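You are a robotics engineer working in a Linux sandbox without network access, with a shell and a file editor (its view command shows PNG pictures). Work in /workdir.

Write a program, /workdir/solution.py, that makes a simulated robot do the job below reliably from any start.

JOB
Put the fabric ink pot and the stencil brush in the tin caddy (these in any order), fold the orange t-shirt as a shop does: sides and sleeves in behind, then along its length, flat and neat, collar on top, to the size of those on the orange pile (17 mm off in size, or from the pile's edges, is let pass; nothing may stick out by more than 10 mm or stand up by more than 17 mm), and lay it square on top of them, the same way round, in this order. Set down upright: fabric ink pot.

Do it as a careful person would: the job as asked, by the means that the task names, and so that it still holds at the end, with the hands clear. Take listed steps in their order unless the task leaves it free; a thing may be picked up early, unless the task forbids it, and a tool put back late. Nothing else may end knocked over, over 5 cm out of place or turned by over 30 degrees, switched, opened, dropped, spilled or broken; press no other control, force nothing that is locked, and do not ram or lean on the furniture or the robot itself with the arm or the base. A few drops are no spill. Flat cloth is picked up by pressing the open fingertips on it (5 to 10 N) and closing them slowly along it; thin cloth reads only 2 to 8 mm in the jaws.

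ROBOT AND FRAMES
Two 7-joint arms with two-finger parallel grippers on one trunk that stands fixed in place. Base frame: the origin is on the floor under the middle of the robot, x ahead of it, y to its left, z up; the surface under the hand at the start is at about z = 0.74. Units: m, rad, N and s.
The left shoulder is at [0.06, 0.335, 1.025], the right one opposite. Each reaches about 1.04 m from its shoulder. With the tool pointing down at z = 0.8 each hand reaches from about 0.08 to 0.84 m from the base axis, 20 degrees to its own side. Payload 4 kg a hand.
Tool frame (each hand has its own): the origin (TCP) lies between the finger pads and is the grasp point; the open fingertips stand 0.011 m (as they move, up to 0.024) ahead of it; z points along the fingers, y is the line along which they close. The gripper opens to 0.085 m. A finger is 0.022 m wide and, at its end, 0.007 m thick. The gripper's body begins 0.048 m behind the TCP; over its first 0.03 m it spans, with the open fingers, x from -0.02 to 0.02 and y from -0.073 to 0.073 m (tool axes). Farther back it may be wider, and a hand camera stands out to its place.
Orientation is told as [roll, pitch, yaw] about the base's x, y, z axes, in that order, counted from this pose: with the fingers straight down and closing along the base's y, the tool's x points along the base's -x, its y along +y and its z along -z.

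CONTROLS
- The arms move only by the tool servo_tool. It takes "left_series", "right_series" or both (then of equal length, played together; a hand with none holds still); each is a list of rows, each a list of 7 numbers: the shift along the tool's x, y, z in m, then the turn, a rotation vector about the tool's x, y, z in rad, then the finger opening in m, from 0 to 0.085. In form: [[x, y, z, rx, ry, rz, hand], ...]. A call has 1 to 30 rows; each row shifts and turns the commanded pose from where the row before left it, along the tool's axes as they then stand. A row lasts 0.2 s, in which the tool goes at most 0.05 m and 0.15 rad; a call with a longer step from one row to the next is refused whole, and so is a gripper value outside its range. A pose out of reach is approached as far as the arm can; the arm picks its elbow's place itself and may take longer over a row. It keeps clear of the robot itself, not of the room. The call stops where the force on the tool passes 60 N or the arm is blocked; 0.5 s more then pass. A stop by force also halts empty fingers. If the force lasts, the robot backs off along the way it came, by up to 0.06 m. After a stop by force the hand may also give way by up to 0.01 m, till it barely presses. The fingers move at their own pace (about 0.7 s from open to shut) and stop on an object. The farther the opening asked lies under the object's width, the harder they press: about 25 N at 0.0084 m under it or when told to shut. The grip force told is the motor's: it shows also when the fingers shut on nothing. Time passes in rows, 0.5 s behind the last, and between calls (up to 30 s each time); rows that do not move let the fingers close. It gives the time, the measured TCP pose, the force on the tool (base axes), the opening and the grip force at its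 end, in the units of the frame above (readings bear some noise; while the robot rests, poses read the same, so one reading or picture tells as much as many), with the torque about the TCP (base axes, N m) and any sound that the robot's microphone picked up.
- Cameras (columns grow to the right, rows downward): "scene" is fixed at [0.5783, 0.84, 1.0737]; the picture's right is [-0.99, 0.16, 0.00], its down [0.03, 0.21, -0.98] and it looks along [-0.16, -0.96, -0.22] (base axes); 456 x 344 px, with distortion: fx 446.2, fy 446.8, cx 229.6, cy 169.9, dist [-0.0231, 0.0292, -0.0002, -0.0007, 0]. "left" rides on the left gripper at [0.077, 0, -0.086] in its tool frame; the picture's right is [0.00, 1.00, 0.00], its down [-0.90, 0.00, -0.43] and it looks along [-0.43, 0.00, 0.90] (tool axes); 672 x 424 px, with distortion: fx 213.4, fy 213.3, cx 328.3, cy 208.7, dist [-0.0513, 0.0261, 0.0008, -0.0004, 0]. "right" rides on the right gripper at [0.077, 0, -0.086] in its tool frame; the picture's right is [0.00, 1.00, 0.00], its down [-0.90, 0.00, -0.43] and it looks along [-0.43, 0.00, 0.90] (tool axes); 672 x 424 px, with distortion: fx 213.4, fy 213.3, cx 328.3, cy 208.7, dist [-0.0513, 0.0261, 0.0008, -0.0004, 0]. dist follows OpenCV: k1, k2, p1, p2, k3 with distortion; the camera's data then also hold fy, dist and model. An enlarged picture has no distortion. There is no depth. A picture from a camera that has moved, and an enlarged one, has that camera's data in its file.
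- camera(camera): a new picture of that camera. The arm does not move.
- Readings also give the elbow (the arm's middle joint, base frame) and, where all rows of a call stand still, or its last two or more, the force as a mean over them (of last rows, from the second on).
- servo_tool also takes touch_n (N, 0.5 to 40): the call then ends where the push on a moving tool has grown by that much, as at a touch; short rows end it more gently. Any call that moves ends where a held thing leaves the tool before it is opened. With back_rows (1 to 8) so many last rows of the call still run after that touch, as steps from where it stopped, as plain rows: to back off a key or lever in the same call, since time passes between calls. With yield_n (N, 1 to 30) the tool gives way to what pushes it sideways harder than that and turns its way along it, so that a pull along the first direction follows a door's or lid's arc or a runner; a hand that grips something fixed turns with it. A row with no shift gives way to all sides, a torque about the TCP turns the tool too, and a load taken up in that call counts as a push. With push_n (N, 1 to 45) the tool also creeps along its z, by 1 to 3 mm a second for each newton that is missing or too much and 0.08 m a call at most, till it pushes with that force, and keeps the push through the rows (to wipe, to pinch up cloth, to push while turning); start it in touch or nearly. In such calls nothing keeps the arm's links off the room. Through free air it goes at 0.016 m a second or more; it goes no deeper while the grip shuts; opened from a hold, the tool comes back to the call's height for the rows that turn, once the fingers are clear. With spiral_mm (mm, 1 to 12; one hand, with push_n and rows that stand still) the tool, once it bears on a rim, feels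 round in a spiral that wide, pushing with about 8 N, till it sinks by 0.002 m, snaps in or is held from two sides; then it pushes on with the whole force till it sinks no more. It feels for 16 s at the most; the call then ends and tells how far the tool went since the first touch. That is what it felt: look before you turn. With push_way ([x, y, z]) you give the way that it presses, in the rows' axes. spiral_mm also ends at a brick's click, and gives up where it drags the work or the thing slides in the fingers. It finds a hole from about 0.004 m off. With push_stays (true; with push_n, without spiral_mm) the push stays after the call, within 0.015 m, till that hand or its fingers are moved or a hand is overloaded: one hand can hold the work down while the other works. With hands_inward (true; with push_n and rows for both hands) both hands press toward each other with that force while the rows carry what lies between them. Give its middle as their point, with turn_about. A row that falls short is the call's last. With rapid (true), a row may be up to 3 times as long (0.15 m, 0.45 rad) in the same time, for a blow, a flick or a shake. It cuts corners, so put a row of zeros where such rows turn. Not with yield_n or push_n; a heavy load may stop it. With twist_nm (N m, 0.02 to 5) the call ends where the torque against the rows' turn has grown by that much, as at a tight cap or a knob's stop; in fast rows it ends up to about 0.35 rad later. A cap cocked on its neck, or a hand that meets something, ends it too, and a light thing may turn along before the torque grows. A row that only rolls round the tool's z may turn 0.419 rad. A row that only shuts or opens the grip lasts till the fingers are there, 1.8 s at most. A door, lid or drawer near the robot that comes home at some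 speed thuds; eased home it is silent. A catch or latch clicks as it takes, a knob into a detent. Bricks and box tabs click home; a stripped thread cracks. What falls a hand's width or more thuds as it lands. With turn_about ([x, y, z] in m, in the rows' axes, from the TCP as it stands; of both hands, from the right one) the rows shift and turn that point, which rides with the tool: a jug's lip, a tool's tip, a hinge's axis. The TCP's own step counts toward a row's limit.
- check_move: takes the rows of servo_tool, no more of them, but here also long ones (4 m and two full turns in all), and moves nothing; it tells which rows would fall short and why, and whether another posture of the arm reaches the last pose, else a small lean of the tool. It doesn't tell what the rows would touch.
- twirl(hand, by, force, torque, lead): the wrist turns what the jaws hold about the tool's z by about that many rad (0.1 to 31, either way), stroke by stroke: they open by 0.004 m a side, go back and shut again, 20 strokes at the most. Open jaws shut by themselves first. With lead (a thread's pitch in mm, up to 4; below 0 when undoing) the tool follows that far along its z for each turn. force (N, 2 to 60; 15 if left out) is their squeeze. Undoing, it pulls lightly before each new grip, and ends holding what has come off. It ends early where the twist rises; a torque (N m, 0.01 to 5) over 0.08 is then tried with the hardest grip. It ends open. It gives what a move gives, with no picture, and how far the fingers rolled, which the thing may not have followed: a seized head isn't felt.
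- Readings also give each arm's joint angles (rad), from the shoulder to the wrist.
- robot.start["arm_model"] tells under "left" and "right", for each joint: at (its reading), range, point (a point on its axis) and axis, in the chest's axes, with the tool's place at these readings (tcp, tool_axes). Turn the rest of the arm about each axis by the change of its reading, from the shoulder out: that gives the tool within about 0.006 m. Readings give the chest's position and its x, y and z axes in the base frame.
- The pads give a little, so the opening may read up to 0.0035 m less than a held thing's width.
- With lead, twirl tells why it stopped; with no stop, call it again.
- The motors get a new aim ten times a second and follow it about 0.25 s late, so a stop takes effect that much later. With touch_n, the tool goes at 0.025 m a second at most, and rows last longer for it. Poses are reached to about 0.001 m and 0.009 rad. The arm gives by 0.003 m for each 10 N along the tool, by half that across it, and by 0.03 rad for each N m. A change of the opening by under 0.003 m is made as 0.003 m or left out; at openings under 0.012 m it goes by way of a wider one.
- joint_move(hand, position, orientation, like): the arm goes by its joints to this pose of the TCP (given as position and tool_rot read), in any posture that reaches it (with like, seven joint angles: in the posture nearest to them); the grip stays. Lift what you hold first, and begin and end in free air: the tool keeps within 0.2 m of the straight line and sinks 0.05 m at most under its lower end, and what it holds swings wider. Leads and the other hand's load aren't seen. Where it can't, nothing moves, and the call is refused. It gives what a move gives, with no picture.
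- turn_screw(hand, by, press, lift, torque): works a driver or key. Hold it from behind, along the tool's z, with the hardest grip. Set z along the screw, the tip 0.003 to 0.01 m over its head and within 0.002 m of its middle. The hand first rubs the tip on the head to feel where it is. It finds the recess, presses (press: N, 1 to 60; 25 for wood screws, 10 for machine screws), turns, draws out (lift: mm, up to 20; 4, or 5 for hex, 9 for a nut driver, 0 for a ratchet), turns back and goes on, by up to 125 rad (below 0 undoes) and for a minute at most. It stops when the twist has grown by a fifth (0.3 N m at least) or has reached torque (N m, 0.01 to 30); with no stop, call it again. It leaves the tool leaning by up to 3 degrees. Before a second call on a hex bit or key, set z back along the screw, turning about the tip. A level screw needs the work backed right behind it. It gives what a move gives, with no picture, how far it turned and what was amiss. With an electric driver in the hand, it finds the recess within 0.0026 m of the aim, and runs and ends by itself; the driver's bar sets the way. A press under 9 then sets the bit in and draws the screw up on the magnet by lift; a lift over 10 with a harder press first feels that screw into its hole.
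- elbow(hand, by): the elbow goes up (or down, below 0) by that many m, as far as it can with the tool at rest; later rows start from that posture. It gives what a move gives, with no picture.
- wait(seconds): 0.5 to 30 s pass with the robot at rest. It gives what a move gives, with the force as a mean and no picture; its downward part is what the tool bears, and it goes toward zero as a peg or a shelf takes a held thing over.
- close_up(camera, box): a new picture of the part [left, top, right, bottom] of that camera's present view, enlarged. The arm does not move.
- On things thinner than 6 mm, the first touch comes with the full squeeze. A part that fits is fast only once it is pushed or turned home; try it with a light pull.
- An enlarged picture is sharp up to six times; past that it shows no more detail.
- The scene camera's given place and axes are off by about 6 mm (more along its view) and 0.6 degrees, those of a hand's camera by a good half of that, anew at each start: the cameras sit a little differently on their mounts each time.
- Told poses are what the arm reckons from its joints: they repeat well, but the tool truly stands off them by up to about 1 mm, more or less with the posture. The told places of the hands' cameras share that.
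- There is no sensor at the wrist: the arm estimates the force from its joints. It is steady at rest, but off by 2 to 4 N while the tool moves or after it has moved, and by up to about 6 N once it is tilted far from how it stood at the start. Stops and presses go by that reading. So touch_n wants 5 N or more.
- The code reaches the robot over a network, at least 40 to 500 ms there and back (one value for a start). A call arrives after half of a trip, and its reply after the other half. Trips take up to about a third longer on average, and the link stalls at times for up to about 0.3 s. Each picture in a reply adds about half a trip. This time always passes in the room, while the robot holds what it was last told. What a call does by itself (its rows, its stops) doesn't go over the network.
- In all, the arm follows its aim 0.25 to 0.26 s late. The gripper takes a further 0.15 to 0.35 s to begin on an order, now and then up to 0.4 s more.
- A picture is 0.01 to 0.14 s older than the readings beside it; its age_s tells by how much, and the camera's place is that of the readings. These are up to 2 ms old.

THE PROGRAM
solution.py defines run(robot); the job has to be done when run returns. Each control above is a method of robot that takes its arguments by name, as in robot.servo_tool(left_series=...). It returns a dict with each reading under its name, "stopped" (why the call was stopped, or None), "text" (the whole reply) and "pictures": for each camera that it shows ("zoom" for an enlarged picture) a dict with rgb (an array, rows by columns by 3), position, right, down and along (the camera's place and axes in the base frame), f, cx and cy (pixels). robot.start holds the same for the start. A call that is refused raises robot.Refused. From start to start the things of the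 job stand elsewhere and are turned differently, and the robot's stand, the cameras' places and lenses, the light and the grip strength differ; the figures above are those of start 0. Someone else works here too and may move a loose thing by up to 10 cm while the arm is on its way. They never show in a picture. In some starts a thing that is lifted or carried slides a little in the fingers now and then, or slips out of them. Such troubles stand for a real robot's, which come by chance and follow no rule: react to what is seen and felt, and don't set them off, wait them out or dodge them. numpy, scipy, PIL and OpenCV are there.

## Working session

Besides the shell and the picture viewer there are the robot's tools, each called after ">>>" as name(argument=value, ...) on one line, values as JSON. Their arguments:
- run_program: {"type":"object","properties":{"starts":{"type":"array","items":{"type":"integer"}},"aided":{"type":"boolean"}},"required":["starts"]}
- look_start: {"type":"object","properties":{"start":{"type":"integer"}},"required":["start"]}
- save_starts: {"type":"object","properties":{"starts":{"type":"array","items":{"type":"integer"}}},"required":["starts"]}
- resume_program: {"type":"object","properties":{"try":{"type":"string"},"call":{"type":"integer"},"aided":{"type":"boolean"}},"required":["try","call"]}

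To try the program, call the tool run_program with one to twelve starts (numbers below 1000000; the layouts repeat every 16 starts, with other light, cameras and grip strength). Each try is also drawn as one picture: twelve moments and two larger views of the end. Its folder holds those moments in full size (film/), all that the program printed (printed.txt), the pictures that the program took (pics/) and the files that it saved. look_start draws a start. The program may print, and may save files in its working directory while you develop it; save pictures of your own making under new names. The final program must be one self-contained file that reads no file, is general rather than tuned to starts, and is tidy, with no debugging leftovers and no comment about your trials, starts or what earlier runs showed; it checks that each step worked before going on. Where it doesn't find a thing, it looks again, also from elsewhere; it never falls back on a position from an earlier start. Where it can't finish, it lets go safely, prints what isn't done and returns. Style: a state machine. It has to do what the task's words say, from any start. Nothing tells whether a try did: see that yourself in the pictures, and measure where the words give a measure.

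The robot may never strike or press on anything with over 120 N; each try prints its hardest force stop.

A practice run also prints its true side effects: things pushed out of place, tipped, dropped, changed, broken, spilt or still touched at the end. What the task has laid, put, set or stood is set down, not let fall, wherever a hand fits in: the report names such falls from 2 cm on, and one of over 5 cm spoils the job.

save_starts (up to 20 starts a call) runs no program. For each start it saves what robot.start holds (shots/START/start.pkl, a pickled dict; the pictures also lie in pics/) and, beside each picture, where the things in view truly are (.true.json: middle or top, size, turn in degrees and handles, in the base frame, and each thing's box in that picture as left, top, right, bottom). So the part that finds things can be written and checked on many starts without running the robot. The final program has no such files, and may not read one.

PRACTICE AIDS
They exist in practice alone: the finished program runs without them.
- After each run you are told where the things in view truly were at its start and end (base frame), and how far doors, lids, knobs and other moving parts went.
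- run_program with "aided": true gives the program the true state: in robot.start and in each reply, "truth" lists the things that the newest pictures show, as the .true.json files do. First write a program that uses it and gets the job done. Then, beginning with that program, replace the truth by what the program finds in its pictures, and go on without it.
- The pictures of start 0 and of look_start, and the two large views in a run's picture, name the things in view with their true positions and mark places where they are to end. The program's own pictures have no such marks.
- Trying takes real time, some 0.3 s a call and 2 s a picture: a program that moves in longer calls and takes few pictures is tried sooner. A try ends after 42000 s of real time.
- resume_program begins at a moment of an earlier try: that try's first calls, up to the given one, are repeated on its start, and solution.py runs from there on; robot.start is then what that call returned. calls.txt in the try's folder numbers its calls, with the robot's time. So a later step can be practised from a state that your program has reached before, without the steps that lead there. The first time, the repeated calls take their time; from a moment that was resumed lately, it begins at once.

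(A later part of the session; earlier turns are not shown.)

```bash
cd /workdir; cat src/p5_job.py
```

```text
# ---------------------------------------------------------------- the job

OUTLOOKS = (                     # where the two cameras look to take in the whole table
    {"left": (0.655, 0.22), "right": (0.655, -0.17)},
    {"left": (0.62, 0.32), "right": (0.70, -0.1)},
    {"left": (0.70, 0.14), "right": (0.62, -0.26)},
)
RESTS = {"left": Aim(np.array([0.53, 0.48, TABLE_Z + 0.3]), hand_axes(), OPEN),
         "right": Aim(np.array([0.6, -0.37, TABLE_Z + 0.38]), hand_axes(), OPEN)}

TRIES_PER_THING = 8
LOW_CARRY = 0.02                 # how high things are carried over the table
HIGH_CARRY = 0.051               # and over the caddy's rim
PILE_NAP = 0.006                 # a folded shirt bears this much above the level of its print

SIDE_PINCH = 0.04                # jaw opening that gathers the shirt's front and back
SIDE_PINCH_READS = 0.0026        # what the jaws read at least when they have both
MIDDLE_PINCH = 0.06              # the same for these and the folded-in sides under them
MIDDLE_PINCH_READS = 0.0048
HEM_INSET = 0.025                # from the hem to the one pinch of a side fold
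COLLAR_INSET = 0.04              # from the collar's tips to the other
BEND_TAKES = 0.022               # of the shirt's length, where it is folded across
FIRST_FOLD = (0.004, -0.006)     # beyond half the pile's width, at the hem and at the collar
STRIP = (0.005, -0.01)           # the same for the whole width: the shoulders roll out while it hangs
SQUEEZE = 0.03                   # how far each hand comes in while the folded shirt hangs
SPREAD = {"left": 0.064, "right": -0.064}


class Grip(NamedTuple):
    """How a hand takes a pot or brush; it leans about the line along which its jaws close."""
    hand: str
    turn: float
    lean: float

    def aim(self, thing, back=0.0, lift=0.0, opening=None):
        axes = hand_axes(self.turn, self.lean)
        point = thing.point(thing.kind.hold)
        if not thing.upright:
            point = tips_at(np.r_[point[:2], TABLE_Z + 0.003], axes).position
        return {self.hand: Aim(point + lift * UP - back * axes[:, 2], axes, opening)}

    def carried(self, thing, place):
        """The grip and the thing, once the thing is at a frame's place and the hand turned as the frame."""
        frame = replace(place, yaw=thing.frame.yaw + place.yaw - self.turn)
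        return self._replace(turn=place.yaw), replace(thing, frame=frame)


def side_hold(frame, half, u, v, z, turn, tilt=0.0, leans=(0.0, 0.0), opening=None, **more):
    """Both hands on a line along the shirt, `half` from its middle, the left at the collar's end."""
    yaw = frame.yaw + turn
    centre, along = frame.point(u, v, TABLE_Z + z), half * heading(yaw)
    return {"left": tips_at(centre + along, hand_axes(yaw, leans[0], tilt, flipped=True), opening),
            "right": tips_at(centre - along, hand_axes(yaw, leans[1], tilt), opening), **more}


def middle_hold(frame, spread, z, tilt=0.0, squeeze=0.0, leans=(40.0, 12.0), opening=None, **more):
    """Both hands on a line across the shirt (the frame's v); `squeeze`, 0 to 1, brings them together.

    Both lean to the left, the left one more, to clear each other and what stands right of the pile.
    """
    spread = {"left": spread["left"] - SQUEEZE * squeeze, "right": spread["right"] + SQUEEZE * squeeze}
    rise = {"left": 0.002 * squeeze, "right": 0.0}
    return {**{hand: tips_at(frame.point(v=spread[hand], z=z + rise[hand]), hand_axes(frame.yaw - 90, lean, tilt), opening)
               for hand, lean in zip(HANDS, leans)}, **more}


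class Job:
    """Each state is a method that does one step, checks it and returns the next state."""

    def __init__(self, robot):
        self.arms = Arms(robot)
        self.to_fetch = [POT, BRUSH]
        self.to_do = ["fold the t-shirt", "lay it square on the pile"]
        self.tries = self.more_lean = 0
        self.shirt_at = self.shirt = self.pile = self.caddy = None
        self.thing = self.grip = self.floor = self.sag = None
        self.laid_at = self.fold_line = self.crease = self.spread = self.target = None

    def run(self):
        state = self.survey
        while state:
            try:
                state = state()
            except Trouble as trouble:
                state = self.recover(state, trouble)
        left = [f"put the {kind.name} in the caddy" for kind in self.to_fetch] + self.to_do
        print("Not done: " + "; ".join(left) + "." if left else "The job is done.")

    def recover(self, state, trouble):
        """Lets go safely. A pot or brush is then looked for anew; other trouble ends the job."""
        print(f"{state.__name__}: {trouble}")
        try:
            self.let_go()
        except Trouble as further:
            print(f"let_go: {further}")
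            return None
        return self.locate if self.pile and self.to_fetch and self.tries < TRIES_PER_THING else None

    def let_go(self):
        """Lowers what is held until it is borne, opens, and lifts the hands that are low."""
        arms = self.arms
        arms.call("wait", seconds=1.0)
        holding = [hand for hand in HANDS if arms.holds(hand)]
        if holding:
            drop = min(arms.aim(hand).position[2] for hand in holding) - TABLE_Z - TIP_AHEAD
            arms.feel({hand: Aim(arms.aim(hand).position - drop * UP) for hand in holding}, force=7)
        low = [hand for hand in HANDS if arms.aim(hand).position[2] < TABLE_Z + 0.14]
        if low or holding:
            self.open_and_withdraw(set(low + holding))

    def open_and_withdraw(self, hands):
        arms = self.arms
        arms.move({hand: Aim(opening=min(OPEN, max(arms.asked[hand], arms.width(hand) + 0.012))) for hand in hands})
        arms.move({hand: Aim(arms.aim(hand).position - 0.11 * arms.aim(hand).axes[:, 2]) for hand in hands}, step=0.025)

    # -- looking

    def outlook(self, places):
        for hand in sorted(HANDS, key=lambda hand: self.arms.aim(hand).position[2]):
            self.arms.swing(hand, camera_over(places[hand], 0.53, lean=12))
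        return [self.arms.look(hand) for hand in HANDS]

    def cloth_from_above(self, point, z=CLOTH_Z, **camera):
        """The outline of the cloth at a point; if it is not all seen, it is looked at from elsewhere."""
        for shift in (0.0, 0.025, -0.025):
            self.arms.move({"right": camera_over(point[:2] + [shift, -abs(shift)], **camera)})
            outline = self.arms.look("right").cloth_at(point, z)
            if outline is not None:
                return outline
        raise Trouble("the cloth is not wholly in view")

    def survey(self):
        """Finds the shirt, the pile and the caddy, and trues the cameras on the shirt."""
        arms = self.arms
        for places in OUTLOOKS:
            views = self.outlook(places)
            patches = [convex(outline) for outline, _ in views[1].cloth_outlines(CLOTH_Z) if area(outline) > 0.015]
            self.caddy = find_caddy(views[1], Frame(*places["right"]), 0.35)
            if len(patches) >= 2 and self.caddy:
                break
        else:
            raise Trouble("the t-shirt, the pile and the caddy are not all found")
        self.shirt_at, pile_at = ((patch.min(0) + patch.max(0)) / 2 for patch in patches[:2])

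        arms.swing("left", RESTS["left"])
        arms.move({"right": camera_over(self.shirt_at - [0.1, 0.05], 0.34, turn=-80)})
        views.append(arms.look("right"))
        arms.move(*({"right": camera_over(self.shirt_at - [0.08, 0], 0.34, turn)} for turn in (0, 90)))
        views.append(arms.look("right"))
        arms.mounts, disagreement = fit_mounts(views, patches[0])
        if disagreement > 0.0015:
            raise Trouble("the cameras' pictures do not agree")

        arms.swing("right", camera_over(pile_at + [0, 0.16], 0.38))
        aside = arms.look("right")
        arms.move({"right": camera_over(pile_at, 0.38)})
        level = height_of_cloth(arms.look("right"), aside, patches[1])
        outline = self.cloth_from_above(pile_at, level - 0.004, height=0.38)
        self.pile = measure_stack(outline, 0.0, level + PILE_NAP)
        return self.locate

    # -- the pot and the brush

    def in_caddy(self, thing):
        return self.caddy.distance(thing.point()) < -CADDY_WALL - 0.008 and (thing.upright or thing.kind is not POT)

    def locate(self):
        kind = self.to_fetch[0]
        self.tries += 1
        for places in OUTLOOKS:
            self.thing = find_thing(kind, self.outlook(places), self.shirt_at, 0.55)
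            if self.thing:
                return self.next_thing if self.in_caddy(self.thing) else self.approach
        raise Trouble(f"the {kind.name} is not found")

    def choose_grip(self):
        """The right hand, which reaches the caddy, if it reaches the thing too; else the left."""
        thing = self.thing
        if thing.kind is POT and not thing.upright:
            raise Trouble("the pot lies on its side")
        for hand in reversed(HANDS):
            facing = azimuth(thing.point() - self.arms.shoulder(hand))
            if not thing.upright:
                choices = [(wrap(thing.frame.yaw - facing, 180) + facing, 15)]
            elif self.pile.distance(thing.point()) < 0.1:
                choices = [(self.pile.frame.yaw + 90, 15)]
            else:
                choices = [(facing, lean) for lean in (15, 30, 40)]
            for grip in (Grip(hand, *choice) for choice in choices):
                if all(self.arms.reaches(hand, grip.aim(thing, back, lift)[hand]) for back, lift in ((0.14, 0), (0, 0.03))):
                    return grip
        raise Trouble(f"the {thing.kind.name} is out of reach")

    def approach(self):
        """Comes near in two steps and looks at each, as the thing may have been moved."""
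        arms, kind = self.arms, self.thing.kind
        for _ in range(4):
            self.grip = self.choose_grip()
            idle = next(hand for hand in HANDS if hand != self.grip.hand)
            arms.swing(idle, RESTS[idle], elbow_out=-5)
            arms.swing(self.grip.hand, self.grip.aim(self.thing, 0.14)[self.grip.hand], -20 if idle == "left" else 0)
            for back in (0.12, 0.06):
                arms.move(self.grip.aim(self.thing, back, opening=2 * kind.radius + 0.027))
                seen = find_thing(kind, [arms.look(self.grip.hand)], self.thing.point(), 0.13, self.thing.upright)
                if seen is None:
                    raise Trouble(f"the {kind.name} is not where it was")
                shift = np.linalg.norm(seen.point(kind.hold) - self.thing.point(kind.hold))
                turn = 0.0 if seen.upright else wrap(seen.frame.yaw - self.thing.frame.yaw, 180)
                self.thing, self.grip = seen, self.grip._replace(turn=self.grip.turn + turn)
                if shift > 0.02 or abs(turn) > 20:
                    break
            else:
                return self.take
            arms.move({self.grip.hand: Aim(arms.aim(self.grip.hand).position + (0.14 - back) * UP)})
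        raise Trouble(f"the {kind.name} does not stay in one place")

    def take(self):
        arms, hand, kind = self.arms, self.grip.hand, self.thing.kind
        arms.move(self.grip.aim(self.thing, back=0.055))
        if arms.feel(self.grip.aim(self.thing), force=10) > 0.008:
            raise Trouble(f"something is in the way at the {kind.name}")
        arms.move({**self.grip.aim(self.thing)}, jaws(2 * kind.radius - 0.012, [hand], rows=3))
        if abs(arms.width(hand) - 2 * kind.radius) > 0.007:
            raise Trouble(f"the jaws have not closed on the {kind.name}")
        self.sag = 0.0
        return self.carry_to_caddy if hand == "right" else self.carry_across

    def carry(self, place, *lifts):
        """Takes the thing straight to a place, low unless the pile or the caddy is in the way."""
        way = np.linspace(self.thing.point(), place.point(), 20)
        room = min(panel.distance(point) for panel in (self.pile, self.caddy) for point in way)
        lift = LOW_CARRY if room > self.thing.kind.radius + 0.008 else HIGH_CARRY
        start = self.grip.aim(self.thing, lift=lift + self.sag)
        self.grip, self.thing = self.grip.carried(self.thing, place)
        self.arms.move(start, *(self.grip.aim(self.thing, lift=height + self.sag) for height in (lift, *lifts)), step=0.03)
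        if not self.arms.holds(self.grip.hand):
            raise Trouble(f"the {self.thing.kind.name} has slipped from the hand")

    def carry_across(self):
        """Brings the thing to the bare table beside the pile, where the right hand reaches it."""
        self.carry(self.pile.frame.moved(-0.02, self.pile.width / 2 + 0.049, turn=-25))
        self.floor = TABLE_Z
        return self.set_down

    def carry_to_caddy(self):
        """Looks at the caddy and the held thing from beside it; what has slid far is set down and taken anew."""
        beside = self.pile.frame.local(self.caddy.frame.point())[0] - 0.055, self.pile.width / 2 + 0.06
        self.carry(self.pile.frame.moved(*beside), HIGH_CARRY)
        view = self.arms.look("right")
        self.caddy = find_caddy(view, self.caddy.frame, 0.11) or self.caddy
        if self.thing.upright:
            held = replace(self.thing, frame=replace(self.thing.frame, yaw=self.grip.turn), floor=TABLE_Z + HIGH_CARRY)
            self.sag = max(0.0, sag_of(held, view) - 0.004)
            if self.sag > 0.011:
                return self.carry_across
        if self.thing.kind is POT:
            place = self.caddy.frame.moved(0.018, -0.034)
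        elif self.thing.upright:
            place = self.caddy.frame.moved(0.022, 0.036)
        else:
            place = self.caddy.frame.moved(0.0, 0.031, turn=38)
        self.carry(place)
        self.floor = CADDY_FLOOR_Z
        return self.set_down

    def set_down(self):
        """Lowers the thing until it is borne and lets go of it; not if it is borne too high up."""
        below = self.grip.aim(self.thing, lift=self.floor - TABLE_Z - 0.005)
        if all(self.arms.feel(below, force) > 0.018 + self.sag for force in (6, 9)):
            if self.floor == TABLE_Z:
                raise Trouble("something is in the way on the table")
            return self.carry_across
        self.open_and_withdraw([self.grip.hand])
        return self.check_caddy if self.floor > TABLE_Z else self.locate

    def check_caddy(self):
        self.arms.move({"right": camera_over(self.caddy.frame.point(), 0.3)})
        view = self.arms.look("right")
        seen = find_thing(self.thing.kind, [view], self.thing.point(), 0.04, self.thing.upright)
        return self.next_thing if seen and self.in_caddy(seen) else self.locate

    def next_thing(self):
        self.to_fetch.pop(0)
        self.tries = 0
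        return self.locate if self.to_fetch else self.pinch_first_side

    # -- the shirt

    def pinch(self, hold, height, opening, reads, force):
        """Presses the open fingertips on the cloth and shuts them, again where they catch too little.

        `hold` gives the station of both hands for a height over the table.
        """
        arms, hands = self.arms, HANDS
        for wider in (0.0, 0.006, 0.012):
            def only(z, **more):
                return {**{hand: hold(z)[hand]._replace(opening=opening + wider) for hand in hands}, **more}

            arms.move(only(height + 0.04), only(height, step=0.02))
            arms.press(jaws(opening + wider, hands, rows=2), jaws(0.0, hands, rows=3), force=force)
            hands = [hand for hand in hands if arms.width(hand) < reads]
            if not hands:
                return
            arms.press(jaws(opening + wider, hands, rows=4), force=force)      # smooths out what was gathered
        raise Trouble("the fingers do not catch all the layers of the cloth")

    def check_held(self):
        if not all(self.arms.holds(hand) for hand in HANDS):
            raise Trouble("the cloth has slipped from a hand")

    def side_hold(self, frame, *station, **more):
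        return side_hold(frame, (self.shirt.length - HEM_INSET - COLLAR_INSET) / 2, *station, **more)

    def slant(self, offsets):
        """The angle of a line with these offsets at the hem and at the collar."""
        return np.degrees((offsets[1] - offsets[0]) / self.shirt.length)

    def pinch_first_side(self):
        """Pinches the line of the left fold at the hem and at the shoulder."""
        arms = self.arms
        arms.swing("left", RESTS["left"])
        point, camera = self.shirt_at - [0, 0.06], {"height": 0.55, "lean": 15}
        arms.swing("right", camera_over(point, **camera))
        self.shirt = measure_shirt(self.cloth_from_above(point, **camera))
        if self.shirt is None or abs(wrap(self.shirt.frame.yaw - self.pile.frame.yaw)) > 30:
            raise Trouble("the t-shirt does not lie open with its collar away from the robot")
        self.fold_line = self.shirt.frame.moved((HEM_INSET - COLLAR_INSET) / 2, self.pile.width / 2 + np.mean(FIRST_FOLD),
                                                self.slant(FIRST_FOLD))

        def hold(z):
            return self.side_hold(self.fold_line, 0, 0, z, 0, leans=(25 + self.more_lean, 10 + self.more_lean))

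        while self.more_lean < 10 and not arms.reaches("left", hold(0.11)["left"]):
            self.more_lean += 5
        arms.swing("right", RESTS["right"])
        arms.swing("left", hold(0.11)["left"], elbow_out=30)
        arms.swing("right", hold(0.11)["right"], elbow_out=5)
        self.pinch(hold, 0.007, SIDE_PINCH, SIDE_PINCH_READS, force=7)
        return self.fold_first_side

    def fold_first_side(self):
        """Hangs the shirt from that line, turns it crosswise and lays it face up on its folded-in side."""
        hem = self.shirt.foot

        def hold(u, v, z, turn=90, tilt=-10, leans=(10, 0), **more):
            return self.side_hold(hem, u, v, z, turn, tilt, leans, **more)

        rising = [hold(*station, np.add(leans, self.more_lean)) for *station, leans in (
            (0.205, 0.035, 0.14, 12, 0, (25, 10)), (0.195, 0.02, 0.2, 28, -6, (22, 10)),
            (0.185, 0.005, 0.26, 45, -12, (20, 10)), (0.185, 0.0, 0.31, 60, -21, (18, 8)),
            (0.185, -0.005, 0.36, 75, -30, (15, 5)))]
        self.arms.move(*rising, hold(0.265, -0.01, 0.375, tilt=-40), hold(0.42, -0.01, 0.35, tilt=-42), step=0.03)
        self.check_held()
        self.arms.move(*(hold(u, -0.01, z, tilt=tilt) for u, z, tilt in (
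            (0.4, 0.335, -42), (0.26, 0.16, -42), (0.19, 0.1, -42), (0.11, 0.08, -35), (0.05, 0.05, -25), (0.02, 0.017, -10))), step=0.028)
        self.arms.move(jaws(0.022), hold(0.01, -0.01, 0.07, step=0.02), hold(0.08, 0.03, 0.2, tilt=0),
                       {"left": hold(0.08, 0.16, 0.26, tilt=0, opening=OPEN)["left"]})
        self.laid_at = hem.moved(0.105, -0.01, turn=90)
        return self.pinch_second_side

    def pinch_second_side(self):
        """Pinches the line that lies the pile's width beyond the first fold."""
        outline = self.cloth_from_above(self.laid_at.point(v=-0.06), height=0.47, lean=12)
        offset, slope = side_line(outline, self.laid_at, 1, (-0.18, 0.16))
        edge = self.laid_at.moved(v=offset, turn=np.degrees(slope))
        u, v = edge.local(outline).T
        hem = np.median(u[(u < -0.1) & (v < -0.02) & (v > -self.pile.width)])
        if abs(slope) > 0.1 or v.max() > 0.02 or abs(u.max() - hem - self.shirt.length) > 0.03:
            raise Trouble("the first side is not folded in neatly")
        self.fold_line = edge.moved(hem + (self.shirt.length + HEM_INSET - COLLAR_INSET) / 2,
                                    0.001 - self.pile.width - np.mean(STRIP), -self.slant(STRIP))

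        def hold(z):
            return self.side_hold(self.fold_line, 0, 0, z, 0)

        self.arms.move({"right": hold(0.2)["right"]}, hold(0.12))
        self.pinch(hold, 0.007, SIDE_PINCH, SIDE_PINCH_READS, force=7)
        return self.fold_second_side

    def fold_second_side(self):
        """Lifts that line until the side hangs free, and lays it back with the side drawn under."""
        def hold(v, z, tilt=0, u=0, **more):
            return self.side_hold(self.fold_line, u, v, z, 0, tilt, **more)

        self.arms.move(hold(0.05, 0.11), hold(0.13, 0.16), hold(0.18, 0.165), hold(0.165, 0.15),
                       hold(0.04, 0.045, 10), hold(0.005, 0.017, 12), step=0.023)
        self.check_held()
        self.arms.move(jaws(0.022), hold(-0.005, 0.07, 12, step=0.02), hold(0.09, 0.2, u=0.04),
                       {"left": hold(0.11, 0.26, u=0.17, opening=OPEN)["left"]})
        self.laid_at = self.fold_line.moved(v=self.pile.width / 2)
        return self.pinch_middle

    def pinch_middle(self):
        """Pinches all the layers of the strip on the line where it is to be folded across."""
        arms = self.arms
        strip = measure_strip(self.cloth_from_above(self.laid_at.point(), CLOTH_Z + 0.005, height=0.34), self.laid_at.yaw)
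        if abs(strip.width - self.pile.width - np.mean(STRIP)) > 0.02 or abs(strip.length - self.shirt.length) > 0.03:
            raise Trouble("the sides are not folded in neatly")
        self.crease = strip.foot.moved(u=self.shirt.length - self.pile.length - BEND_TAKES)

        def hold(z):
            return middle_hold(self.crease, SPREAD, TABLE_Z + z)

        left = arms.aim("left")
        arms.move({"left": Aim(axes=about("z", 90) @ left.axes), "right": Aim(self.crease.point(-0.18, -0.06, TABLE_Z + 0.22))})
        for hand, aside, elbow_out in (("left", 0.07, 25), ("right", -0.18, 15)):
            aim = hold(0.14)[hand]
            arms.swing(hand, aim._replace(position=aim.position + aside * heading(self.crease.yaw)), elbow_out)
        arms.move({**jaws(MIDDLE_PINCH, rows=4)}, hold(0.11))
        self.pinch(hold, 0.011, MIDDLE_PINCH, MIDDLE_PINCH_READS, force=8)
        self.spread = SPREAD
        return self.hang_over_pile

    def hang_over_pile(self):
        """Lifts the strip, so that its halves hang back to back, and turns it collar side away."""
        start, end = self.crease, self.pile.frame.moved(u=0.12)
        turn = wrap(end.yaw - start.yaw)
        stations = []
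        for x_share, y_share, turned, height, tilt, squeeze in (
                (0.0, 0.0, 0.06, 0.12, 0, 0.2), (0.0, 0.0, 0.22, 0.18, 2, 0.6), (0.0, 0.03, 0.4, 0.235, 5, 1.0),
                (0.08, 0.05, 0.61, 0.27, 10, 1.0), (0.2, 0.21, 0.82, 0.29, 15, 1.0), (0.52, 0.56, 1.0, 0.295, 22, 1.0)):
            frame = Frame(start.x + x_share * (end.x - start.x), start.y + y_share * (end.y - start.y), start.yaw + turned * turn)
            leans = (40 + 8 * min(1.0, 1.5 * squeeze), 12 - 9 * squeeze)
            stations.append(middle_hold(frame, self.spread, TABLE_Z + height, tilt, squeeze, leans))
        self.target = self.pile.frame
        self.arms.move(*stations, self.over_pile(0.12, 0.248, 32, 1.0, (48, 3)))
        self.check_held()
        return self.lay_on_pile

    def over_pile(self, u, height, tilt, squeeze=0.0, leans=(43, 12), **more):
        return middle_hold(self.target.moved(u=u), self.spread, self.pile.top + height, tilt, squeeze, leans, **more)

    def lay_on_pile(self):
        """Lets the open end down at the pile's far end and draws the fold to its near end."""
        fold = 0.0165 - self.pile.length / 2
        self.arms.move(self.over_pile(0.12, 0.218, 32, 1.0, (48, 3)), self.over_pile(0.064, 0.163, 24, 0.8, (46, 5)),
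                       self.over_pile(fold + 0.025, 0.043, 17, 0.1), self.over_pile(fold, 0.02, 15), step=0.028)
        self.check_held()
        return self.release

    def release(self):
        """Lets go, and pats down the fold where it was pinched."""
        fold = 0.0165 - self.pile.length / 2

        def pat(height, **more):
            return self.over_pile(fold + 0.008, height, 10, -0.012 / SQUEEZE, (48, 21), opening=0.02, **more)

        self.arms.move(jaws(0.03), self.over_pile(fold - 0.023, 0.073, 15, step=0.02), pat(0.073), pat(0.023, step=0.02))
        self.arms.press(jaws(0.02, rows=2), force=10)
        self.arms.move(pat(0.08))
        self.to_do.remove("fold the t-shirt")
        return self.inspect

    def inspect(self):
        """With the hands clear, measures the folded shirt against the pile under it."""
        self.arms.move({"left": tips_at(self.pile.frame.point(-0.04, 0.45, TABLE_Z + 0.22), hand_axes(-90, 25), OPEN),
                        "right": camera_over(self.pile.frame.point(), 0.36, turn=-90)})
        outline = self.cloth_from_above(self.pile.frame.point(), self.pile.top + 0.012, height=0.41)
        if max(self.pile.distance(point) for point in convex(outline)) > 0.017:
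            raise Trouble("the t-shirt stands out over the pile")
        self.to_do.remove("lay it square on the pile")
        return None


def run(robot):
    Job(robot).run()
```

```bash
cd /workdir; cat src/p4_arms.py; cat dev/x10.py; cat dev/hook.py
```

```text
# ---------------------------------------------------------------- the arms

class Aim(NamedTuple):
    """Where a hand is to go; what is None stays as it is."""
    position: np.ndarray = None
    axes: np.ndarray = None
    opening: float = None


def tips_at(point, axes, opening=None):
    """The aim that brings the fingertips to a point; a leaning finger's lower corner to its level."""
    corner = FINGER_HALF_WIDTH * abs(axes[2, 0])
    return Aim(point + corner * UP - TIP_AHEAD * axes[:, 2], axes, opening)


def camera_over(point, height, turn=0.0, lean=5.5):
    """The aim that centres the part of a hand's picture that is clear of the fingers on a point.

    With the usual lean the camera then stands right over the point; with more it stands back.
    """
    axes = hand_axes(turn, lean)
    back = height * (np.tan(np.radians(19.5 + lean)) - np.tan(np.radians(30.5 - lean))) / 2
    camera = np.array([point[0], point[1], TABLE_Z + height]) - back * heading(turn)
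    return Aim(camera - axes @ CAMERA_IN_TOOL, axes, OPEN)


def jaws(opening, hands=HANDS, rows=1):
    return {**{hand: Aim(opening=opening) for hand in hands}, "rows": rows}


class Arms:
    """Moves the hands through stations: dicts of an Aim for each hand, and maybe "step" or "rows"."""

    def __init__(self, robot):
        self.robot = robot
        self.readings = dict(robot.start)
        self.asked = {hand: min(OPEN, robot.start[hand + "_grip_width"]) for hand in HANDS}
        self.mounts = {hand: np.zeros(6) for hand in HANDS}

    def call(self, control, **arguments):
        try:
            reply = getattr(self.robot, control)(**arguments)
        except self.robot.Refused as refusal:
            raise Trouble(f"{control} was refused: {refusal}") from refusal
        self.readings.update(reply)
        return reply

    def aim(self, hand):
        """The hand as it stands."""
        axes = Rotation.from_euler("xyz", self.readings[hand + "_tool_rot"]).as_matrix() @ FINGERS_DOWN
        return Aim(np.array(self.readings[hand + "_position"], float), axes, self.asked[hand])

    def fingertips(self, hand):
        position, axes, _ = self.aim(hand)
        return position + TIP_AHEAD * axes[:, 2]

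    def width(self, hand):
        return self.readings[hand + "_grip_width"]

    def holds(self, hand):
        return self.width(hand) > self.asked[hand] + 0.002

    def look(self, hand):
        picture = self.call("camera", camera=hand)["pictures"][hand]
        return View(hand, picture, self.width(hand), self.mounts[hand])

    def poses_through(self, stations, step):
        """For each row, the aims of the hands that the stations name."""
        now = {hand: self.aim(hand) for hand in HANDS if any(hand in station for station in stations)}
        poses = []
        for station in stations:
            goal = {hand: Aim(*(old if new is None else new for old, new in zip(aim, station.get(hand, Aim()))))
                    for hand, aim in now.items()}
            turns = {hand: Rotation.from_matrix(now[hand].axes.T @ goal[hand].axes).as_rotvec() for hand in now}
            needs = [np.linalg.norm(goal[hand].position - now[hand].position) / station.get("step", step) for hand in now]
            needs += [np.linalg.norm(turn) / station.get("turn", 0.13) for turn in turns.values()]
            count = max(station.get("rows", 1), int(np.ceil(max(needs) - 1e-6)))
            for share in np.arange(1, count + 1) / count:
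                poses.append({hand: Aim(aim.position + share * (goal[hand].position - aim.position),
                                        aim.axes @ Rotation.from_rotvec(share * turns[hand]).as_matrix(),
                                        aim.opening + share * (goal[hand].opening - aim.opening))
                              for hand, aim in now.items()})
            now = goal
        return poses

    def play(self, poses, **options):
        """Sends the poses as rows. Returns why the robot stopped, or None."""
        last = {hand: self.aim(hand) for hand in poses[0]}
        for first in range(0, len(poses), 30):
            series = {hand + "_series": [] for hand in last}
            for pose in poses[first:first + 30]:
                for hand, aim in pose.items():
                    shift = last[hand].axes.T @ (aim.position - last[hand].position)
                    turn = Rotation.from_matrix(last[hand].axes.T @ aim.axes).as_rotvec()
                    self.asked[hand] = float(np.clip(aim.opening, 0.0, OPEN))
                    series[hand + "_series"].append([*shift.tolist(), *turn.tolist(), self.asked[hand]])
                    last[hand] = aim
            stopped = self.call("servo_tool", **series, **options)["stopped"]
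            if stopped:
                return stopped
        return None

    def miss(self, pose):
        return max(np.linalg.norm(self.aim(hand).position - aim.position) for hand, aim in pose.items())

    def move(self, *stations, step=0.04, **options):
        """Goes through the stations and comes to rest at the last."""
        poses = self.poses_through((*stations, {"rows": 2}), step)
        stopped = self.play(poses, **options)
        if stopped or self.miss(poses[-1]) > 0.015:
            raise Trouble(stopped or "a hand did not get where it was sent")

    def feel(self, station, force):
        """Goes slowly toward a station until a hand touches something. Returns the way that is left."""
        poses = self.poses_through([station], 0.005)
        self.play(poses, touch_n=force)
        return self.miss(poses[-1])

    def press(self, *stations, force):
        stopped = self.play(self.poses_through(stations, 0.04), push_n=force)
        if stopped:
            raise Trouble(stopped)

    def forward(self, hand, angles):
        """The TCP, the tool's axes and a point on each joint, at these joint angles."""
        model = self.robot.start["arm_model"][hand]
        axes, shift, joints = np.eye(3), np.array(self.robot.start["chest position"], float), []
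        for angle, at, point, axis in zip(angles, model["at"], np.array(model["point"]), np.array(model["axis"])):
            joints.append(axes @ point + shift)
            turn = cv2.Rodrigues(axis * (angle - at))[0]
            shift, axes = shift + axes @ (point - turn @ point), axes @ turn
        return axes @ model["tcp"] + shift, axes @ np.array(model["tool_axes"]).T, np.array(joints)

    def shoulder(self, hand):
        return self.forward(hand, self.readings[hand + "_joint angles"])[2][1]

    def reaches(self, hand, aim):
        """Whether the wrist can stand where this aim needs it with the elbow still bent."""
        tcp, _, joints = self.forward(hand, self.readings[hand + "_joint angles"])
        shoulder, elbow, wrist = joints[[1, 3, 5]]
        needed = aim.position - np.linalg.norm(tcp - wrist) * aim.axes[:, 2]
        return np.linalg.norm(needed - shoulder) < np.linalg.norm(elbow - shoulder) + np.linalg.norm(wrist - elbow) - 0.03

    def swing(self, hand, aim, elbow_out=0.0):
        """Goes to an aim by the joints, in the elbow-up posture, swivelled outward by `elbow_out`."""
        if self.miss({hand: aim}) < 0.002:
            return
        swivel = np.radians(elbow_out if hand == "left" else -elbow_out)

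        def error(angles):
            tcp, axes, joints = self.forward(hand, angles)
            reach = (joints[5] - joints[1]) / np.linalg.norm(joints[5] - joints[1])
            side = np.cross(UP, reach) / np.linalg.norm(np.cross(UP, reach))
            elbow = joints[3] - joints[1]
            return np.r_[tcp - aim.position, 0.3 * cv2.Rodrigues(axes.T @ aim.axes)[0].ravel(),
                         0.1 * (np.arctan2(elbow @ side, elbow @ np.cross(reach, side)) - swivel)]

        limits = [-3, -2.1, -3, 0.05, -3, 0.02, -6], [3, 2.1, 3, 2.5, 3, 2.0, 6]
        like = wrap(least_squares(error, [0, 0.7, 0, 1.4, 0, 1.0, 0], bounds=limits, max_nfev=60).x, 2 * np.pi)
        orientation = Rotation.from_matrix(aim.axes @ FINGERS_DOWN).as_euler("xyz")
        stopped = self.call("joint_move", hand=hand, position=aim.position.tolist(),
                            orientation=orientation.tolist(), like=like.tolist())["stopped"]
        if stopped or self.miss({hand: aim}) > 0.015:
            raise Trouble(stopped or "a hand did not get where it was sent")

ROOM=0.115; MIDDLE_PINCH=0.066; SPREAD={"left":0.066,"right":-0.066}
def _f1(self):
    global ROOM
    hem = self.shirt.foot; ROOM=0.095-hem.y; s=ROOM+0.01
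    def hold(u, v, z, turn=90, tilt=-10, leans=(10, 0), **more):
        return self.side_hold(hem, u, v, z, turn, tilt, leans, **more)
    rising = [hold(*station, np.add(leans, self.more_lean)) for *station, leans in (
        (0.205, 0.035+0.05*s, 0.14, 12, 0, (25, 10)), (0.195, 0.02+0.15*s, 0.2, 28, -6, (22, 10)),
        (0.185, 0.005+0.3*s, 0.26, 45, -12, (20, 10)), (0.185, 0.0+0.5*s, 0.31, 60, -21, (18, 8)),
        (0.185, -0.005+0.75*s, 0.36, 75, -30, (15, 5)))]
    self.arms.move(*rising, hold(0.265, ROOM, 0.375, tilt=-40), hold(0.42, ROOM, 0.35, tilt=-42), step=0.03)
    self.check_held()
    self.arms.move(*(hold(u, ROOM, z, tilt=tilt) for u, z, tilt in (
        (0.4, 0.335, -42), (0.26, 0.16, -36), (0.19, 0.1, -30), (0.11, 0.08, -23), (0.05, 0.05, -16), (0.02, 0.017, -10))), step=0.028)
    self.arms.move(jaws(0.022), hold(0.01, ROOM, 0.07, step=0.02), hold(0.08, ROOM+0.04, 0.2, tilt=0),
                   {"left": hold(0.08, ROOM+0.17, 0.26, tilt=0, opening=OPEN)["left"]})
    self.laid_at = hem.moved(0.105, ROOM, turn=90)
    return self.pinch_second_side
_f1.__name__='fold_first_side'; Job.fold_first_side=_f1


# mode, left, right, squeeze (m)
VAR=[('tent',0.037,-0.045,0.0),('hop',0.037,-0.045,0.0),('hop',0.047,-0.052,0.01)]
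V=VAR[0]; MIDDLE_PINCH=0.068
def LEANS(total): k=max(0.0,0.116-total); return (40+150*k,12-210*k)
def middle_hold(frame, spread, z, tilt=0.0, squeeze=0.0, leans=None, opening=None, **more):
    spread = {"left": spread["left"] - squeeze, "right": spread["right"] + squeeze}
    leans = leans or LEANS(spread["left"]-spread["right"])
    return {**{hand: tips_at(frame.point(v=spread[hand], z=z), hand_axes(frame.yaw - 90, lean, tilt), opening)
               for hand, lean in zip(HANDS, leans)}, **more}
def _op(self, u, height, tilt, squeeze=0.0, leans=None, **more):
    if leans is None:
        l=LEANS(self.spread['left']-self.spread['right']-2*squeeze); leans=(max(43,l[0]),l[1]+1)
    return middle_hold(self.target.moved(u=u), self.spread, self.pile.top + height, tilt, squeeze, leans, **more)
Job.over_pile=_op
_pm=Job.pinch_middle
def _p(s):
    global SPREAD
    SPREAD={'left':V[1],'right':V[2]}
    return _pm(s)
_p.__name__='pinch_middle'; Job.pinch_middle=_p
def _h(s):
    mode,_,_,q=V; c=s.crease; P=s.target=s.pile.frame; top=s.pile.top-TABLE_Z; H=0.222
    def at(f,z,tilt,q=0,le=None,**k): return middle_hold(f,s.spread,TABLE_Z+z,tilt,q,le,**k)
    fold = 0.0165 - s.pile.length / 2
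    down=[s.over_pile(0.064, 0.163, 24, 0.8*q,step=0.028),s.over_pile(fold + 0.025, 0.043, 17, 0.1*q,step=0.028), s.over_pile(fold, 0.02, 15,step=0.028)]
    if mode=='hop':
        e=P.moved(0.03,-0.024,78); k=dict(step=0.045,turn=0.148)
        s.arms.move(at(c.moved(-0.02),0.066,0),at(c.moved(-0.08),0.11,0),at(c.moved(-0.14,-0.003,4),0.12,0),at(P.moved(0.022,0.19,102),0.12,-5),
                at(P.moved(0.04,0.11,94),0.125,-12),at(P.moved(0.04,0.04,84),0.14,-18),at(P.moved(0.035,0.0,80),0.155,-20),at(e,0.168,-21),step=0.028)
        TRACK(s,'climbed',e)
        s.arms.move(at(P.moved(0.045,0.002,62),top+H-0.012,-10,0.6*q,**k),at(P.moved(0.085,0.008,30),top+H,10,q,**k),at(P.moved(0.11,0,0),top+H-0.004,26,q,**k),*down)
    else:
        start, end = c, P.moved(u=0.12); turn = wrap(end.yaw - start.yaw); S=[]
        for x_share, y_share, turned, height, tilt, a in (
                (0.0, 0.02, 0.03, 0.12, 0, 0.2), (0.0, 0.1, 0.12, 0.18, 2, 0.6), (0.0, 0.22, 0.3, 0.235, 5, 1.0),
                (0.08, 0.34, 0.55, 0.26, 10, 1.0), (0.2, 0.5, 0.8, 0.275, 15, 1.0), (0.52, 0.72, 1.0, 0.28, 22, 1.0)):
            S.append(at(Frame(start.x + x_share * (end.x - start.x), start.y + y_share * (end.y - start.y), start.yaw + turned * turn),height,tilt,a*q))
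        s.arms.move(*S,s.over_pile(0.12, 0.238, 30, q))
        TRACK(s,'hang',P.moved(0.12))
        s.arms.move(s.over_pile(0.115, 0.218, 30, q),*down,step=0.028)
    TRACK(s,'laid',P,2)
    return s.lay_on_pile
def _l(self):
    self.check_held()
    return self.release
def _r(self):
    fold = 0.0165 - self.pile.length / 2
    def pat(height, **more):
        return middle_hold(self.target.moved(u=fold+0.008), {'left':0.072,'right':-0.074}, self.pile.top + height, 10, 0, (48, 21), 0.02, **more)
    self.arms.move(jaws(0.03), self.over_pile(fold - 0.023, 0.073, 15, step=0.02), pat(0.073))
    TRACK(self,'released',self.pile.frame)
    self.arms.move(pat(0.023, step=0.02))
    self.arms.press(jaws(0.02, rows=2), force=10)
    self.arms.move(pat(0.08))
    self.to_do.remove("fold the t-shirt")
    return self.inspect
def TRACK(*a): pass
_h.__name__='hang_over_pile'; Job.hang_over_pile=_h
_l.__name__='lay_on_pile'; Job.lay_on_pile=_l
_r.__name__='release'; Job.release=_r
#RUN
for _n in('hang_over_pile','fold_first_side','release'): _wrap(_n)
def TRACK(s,tag,frame,zoom=0):
    s.arms.call('camera',camera='left' if zoom==2 else 'scene'); t=TRUE(s,'orange t-shirt')
    if t:
        f=lambda p:np.c_[frame.local(np.array(p).reshape(-1,3)),np.array(p).reshape(-1,3)[:,2]-0.74]*1e3
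        LOG('    TRACK',tag,f(t['own_corners']).round().astype(int).tolist(),f(t['neck']).round().astype(int).tolist(),f(t['corners']).round().astype(int).tolist(),t['top_z'])
    if zoom==2: s.arms.call('camera',camera='right')
def run(robot):
    global V
    i=TICKET('x10'); V=VAR[i%len(VAR)]; LOG('VAR',i,V)
    Job(robot).run()


# ======================= dev hook
import time as _t, pickle as _pk
_T0=_t.time(); _N=[0]; STOP_AT=None; SHOTS=True
def LOG(*a): open('log.txt','a').write(' '.join(map(str,a))+'\n')
np.set_printoptions(precision=4,suppress=True,linewidth=200)
_call=Arms.call
def _logged(s,control,**k):
    _N[0]+=1
    try: r=_call(s,control,**k)
    except Trouble as e: LOG('   REFUSED',e); raise
    d=s.readings; hs=[h for h in HANDS if h+'_series' in k or k.get('hand')==h]
    LOG(f"  [{_N[0]}] t={d['clock']:.1f} {control} {k.get('camera','')}",{a:k[a] for a in('touch_n','push_n') if a in k} or '',(r.get('stopped') or '')[:100])
    for h in hs: LOG('      ',h[0],np.round(d[h+'_position'],4),'F',d[h+'_wrist_force'],'w',d[h+'_grip_width'],'el',np.round(d[h+'_elbow'],2),'q',np.round(d[h+'_joint angles'],1))
    for l in r['text'].split('\n'):
        if 'reach' in l or 'sound' in l or 'short' in l: LOG('       !!',l[:200])
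    return r
Arms.call=_logged
def TRUE(job,name,top=False):
    L=[t for t in job.arms.readings.get('truth') or [] if t['name']==name]
    return L[0] if L else None
def ZOOM(job,lo,hi,cam='scene'):
    p=job.arms.robot.start['pictures'][cam]; d=np.array([[x,y,z] for x in(lo[0],hi[0]) for y in(lo[1],hi[1]) for z in(lo[2],hi[2])])-p['position']; z=d@p['along']
    u=p['f']*(d@p['right'])/z+p['cx']; v=p['f']*(d@p['down'])/z+p['cy']; H,W=p['rgb'].shape[:2]
    job.arms.call('close_up',camera=cam,box=[int(max(0,u.min()-10)),int(max(0,v.min()-10)),int(min(W,u.max()+10)),int(min(H,v.max()+10))])
def _fmt(x):
    if isinstance(x,Frame): return f'({x.x:.4f},{x.y:.4f},{x.yaw:.1f})'
    if isinstance(x,Panel): return f'{_fmt(x.frame)} {x.length:.4f}x{x.width:.4f} top {x.top:.3f}'
    if isinstance(x,Thing): return f'{x.kind.name} {_fmt(x.frame)} up={x.upright}'
    return str(x)
def _spy(name):
    f=globals()[name]
    def g(*a,**k):
        r=f(*a,**k); LOG('    =',name,_fmt(r)); return r
    globals()[name]=g
for _n in ('measure_shirt','measure_strip','measure_stack','find_caddy','find_thing','sag_of','height_of_cloth','fit_mounts'): _spy(_n)
def SHIRT(job,tag):
    t=TRUE(job,'orange t-shirt')
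    if t: LOG('    TRUTH',tag,{k:t[k] for k in('corners','top_z','own_corners','neck') if k in t})
def _wrap(name):
    f=getattr(Job,name)
    def g(s):
        LOG(f'STATE {name} call={_N[0]} real={_t.time()-_T0:.0f}')
        if name==STOP_AT: return None
        _ST[0]=name
        if name=='take':
            t=TRUE(s,s.thing.kind.name); LOG('    TAKE',_fmt(s.thing),s.grip,t and (t['centre'],t['yaw']))
        if SHOTS and name in('lay_on_pile','inspect'):
            c=s.pile.frame.point(z=0.74)
            ZOOM(s,c+([0,-0.1,0.02] if name=='lay_on_pile' else [-0.15,-0.13,0]),c+([0.25,0.1,0.3] if name=='lay_on_pile' else [0.15,0.13,0.11]))
        r=f(s)
        if name in('pinch_first_side','pinch_second_side','pinch_middle'): LOG('    PINCH',name,s.arms.width('left'),s.arms.width('right'))
        return r
    g.__name__=name; setattr(Job,name,g)
for _n in STATES if 'STATES' in globals() else ('survey locate approach take carry_across carry_to_caddy set_down check_caddy next_thing pinch_first_side fold_first_side pinch_second_side fold_second_side pinch_middle hang_over_pile lay_on_pile release inspect').split(): _wrap(_n)
import os as _os
def TICKET(name):
    for i in range(99):
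        try: _os.mkdir(f'/workdir/tmp/tickets/{name}_{i}'); return i
        except FileExistsError: pass
import re as _re
def START(): return int(_re.search(r'start(\d+)',_os.getcwd()).group(1))
def RESUME(robot,run,holding=True):
    s=open(f'/workdir/runs/{run}_start{START()}/log.txt').read(); job=Job(robot)
    a=_re.findall(r'array\(\[(.*?)\]\)',s[s.index('= fit_mounts'):],_re.S)[:2]
    job.arms.mounts=dict(zip(HANDS,[np.array([float(v) for v in x.split(',')]) for x in a]))
    def panel(n):
        v=[float(x) for x in _re.findall(n+r' \((\S+),(\S+),(\S+)\) (\S+)x(\S+) top (\S+)',s)[0]]; return Panel(Frame(*v[:3]),*v[3:])
    job.pile=panel('measure_stack'); job.shirt=panel('measure_shirt'); job.target=job.pile.frame; job.to_fetch=[]
    if holding: job.arms.asked={h:0.0 for h in HANDS}
    return job
_ST=['']
_cfa=Job.cloth_from_above
def _cfa2(s,*a,**k):
    try: return _cfa(s,*a,**k)
    finally:
        if _ST[0] in('pinch_second_side','pinch_middle','inspect'): SHIRT(s,_ST[0])
Job.cloth_from_above=_cfa2
def STATE(name):
    def d(f): f.__name__=name; setattr(Job,name,f); _wrap(name)
    return d
```

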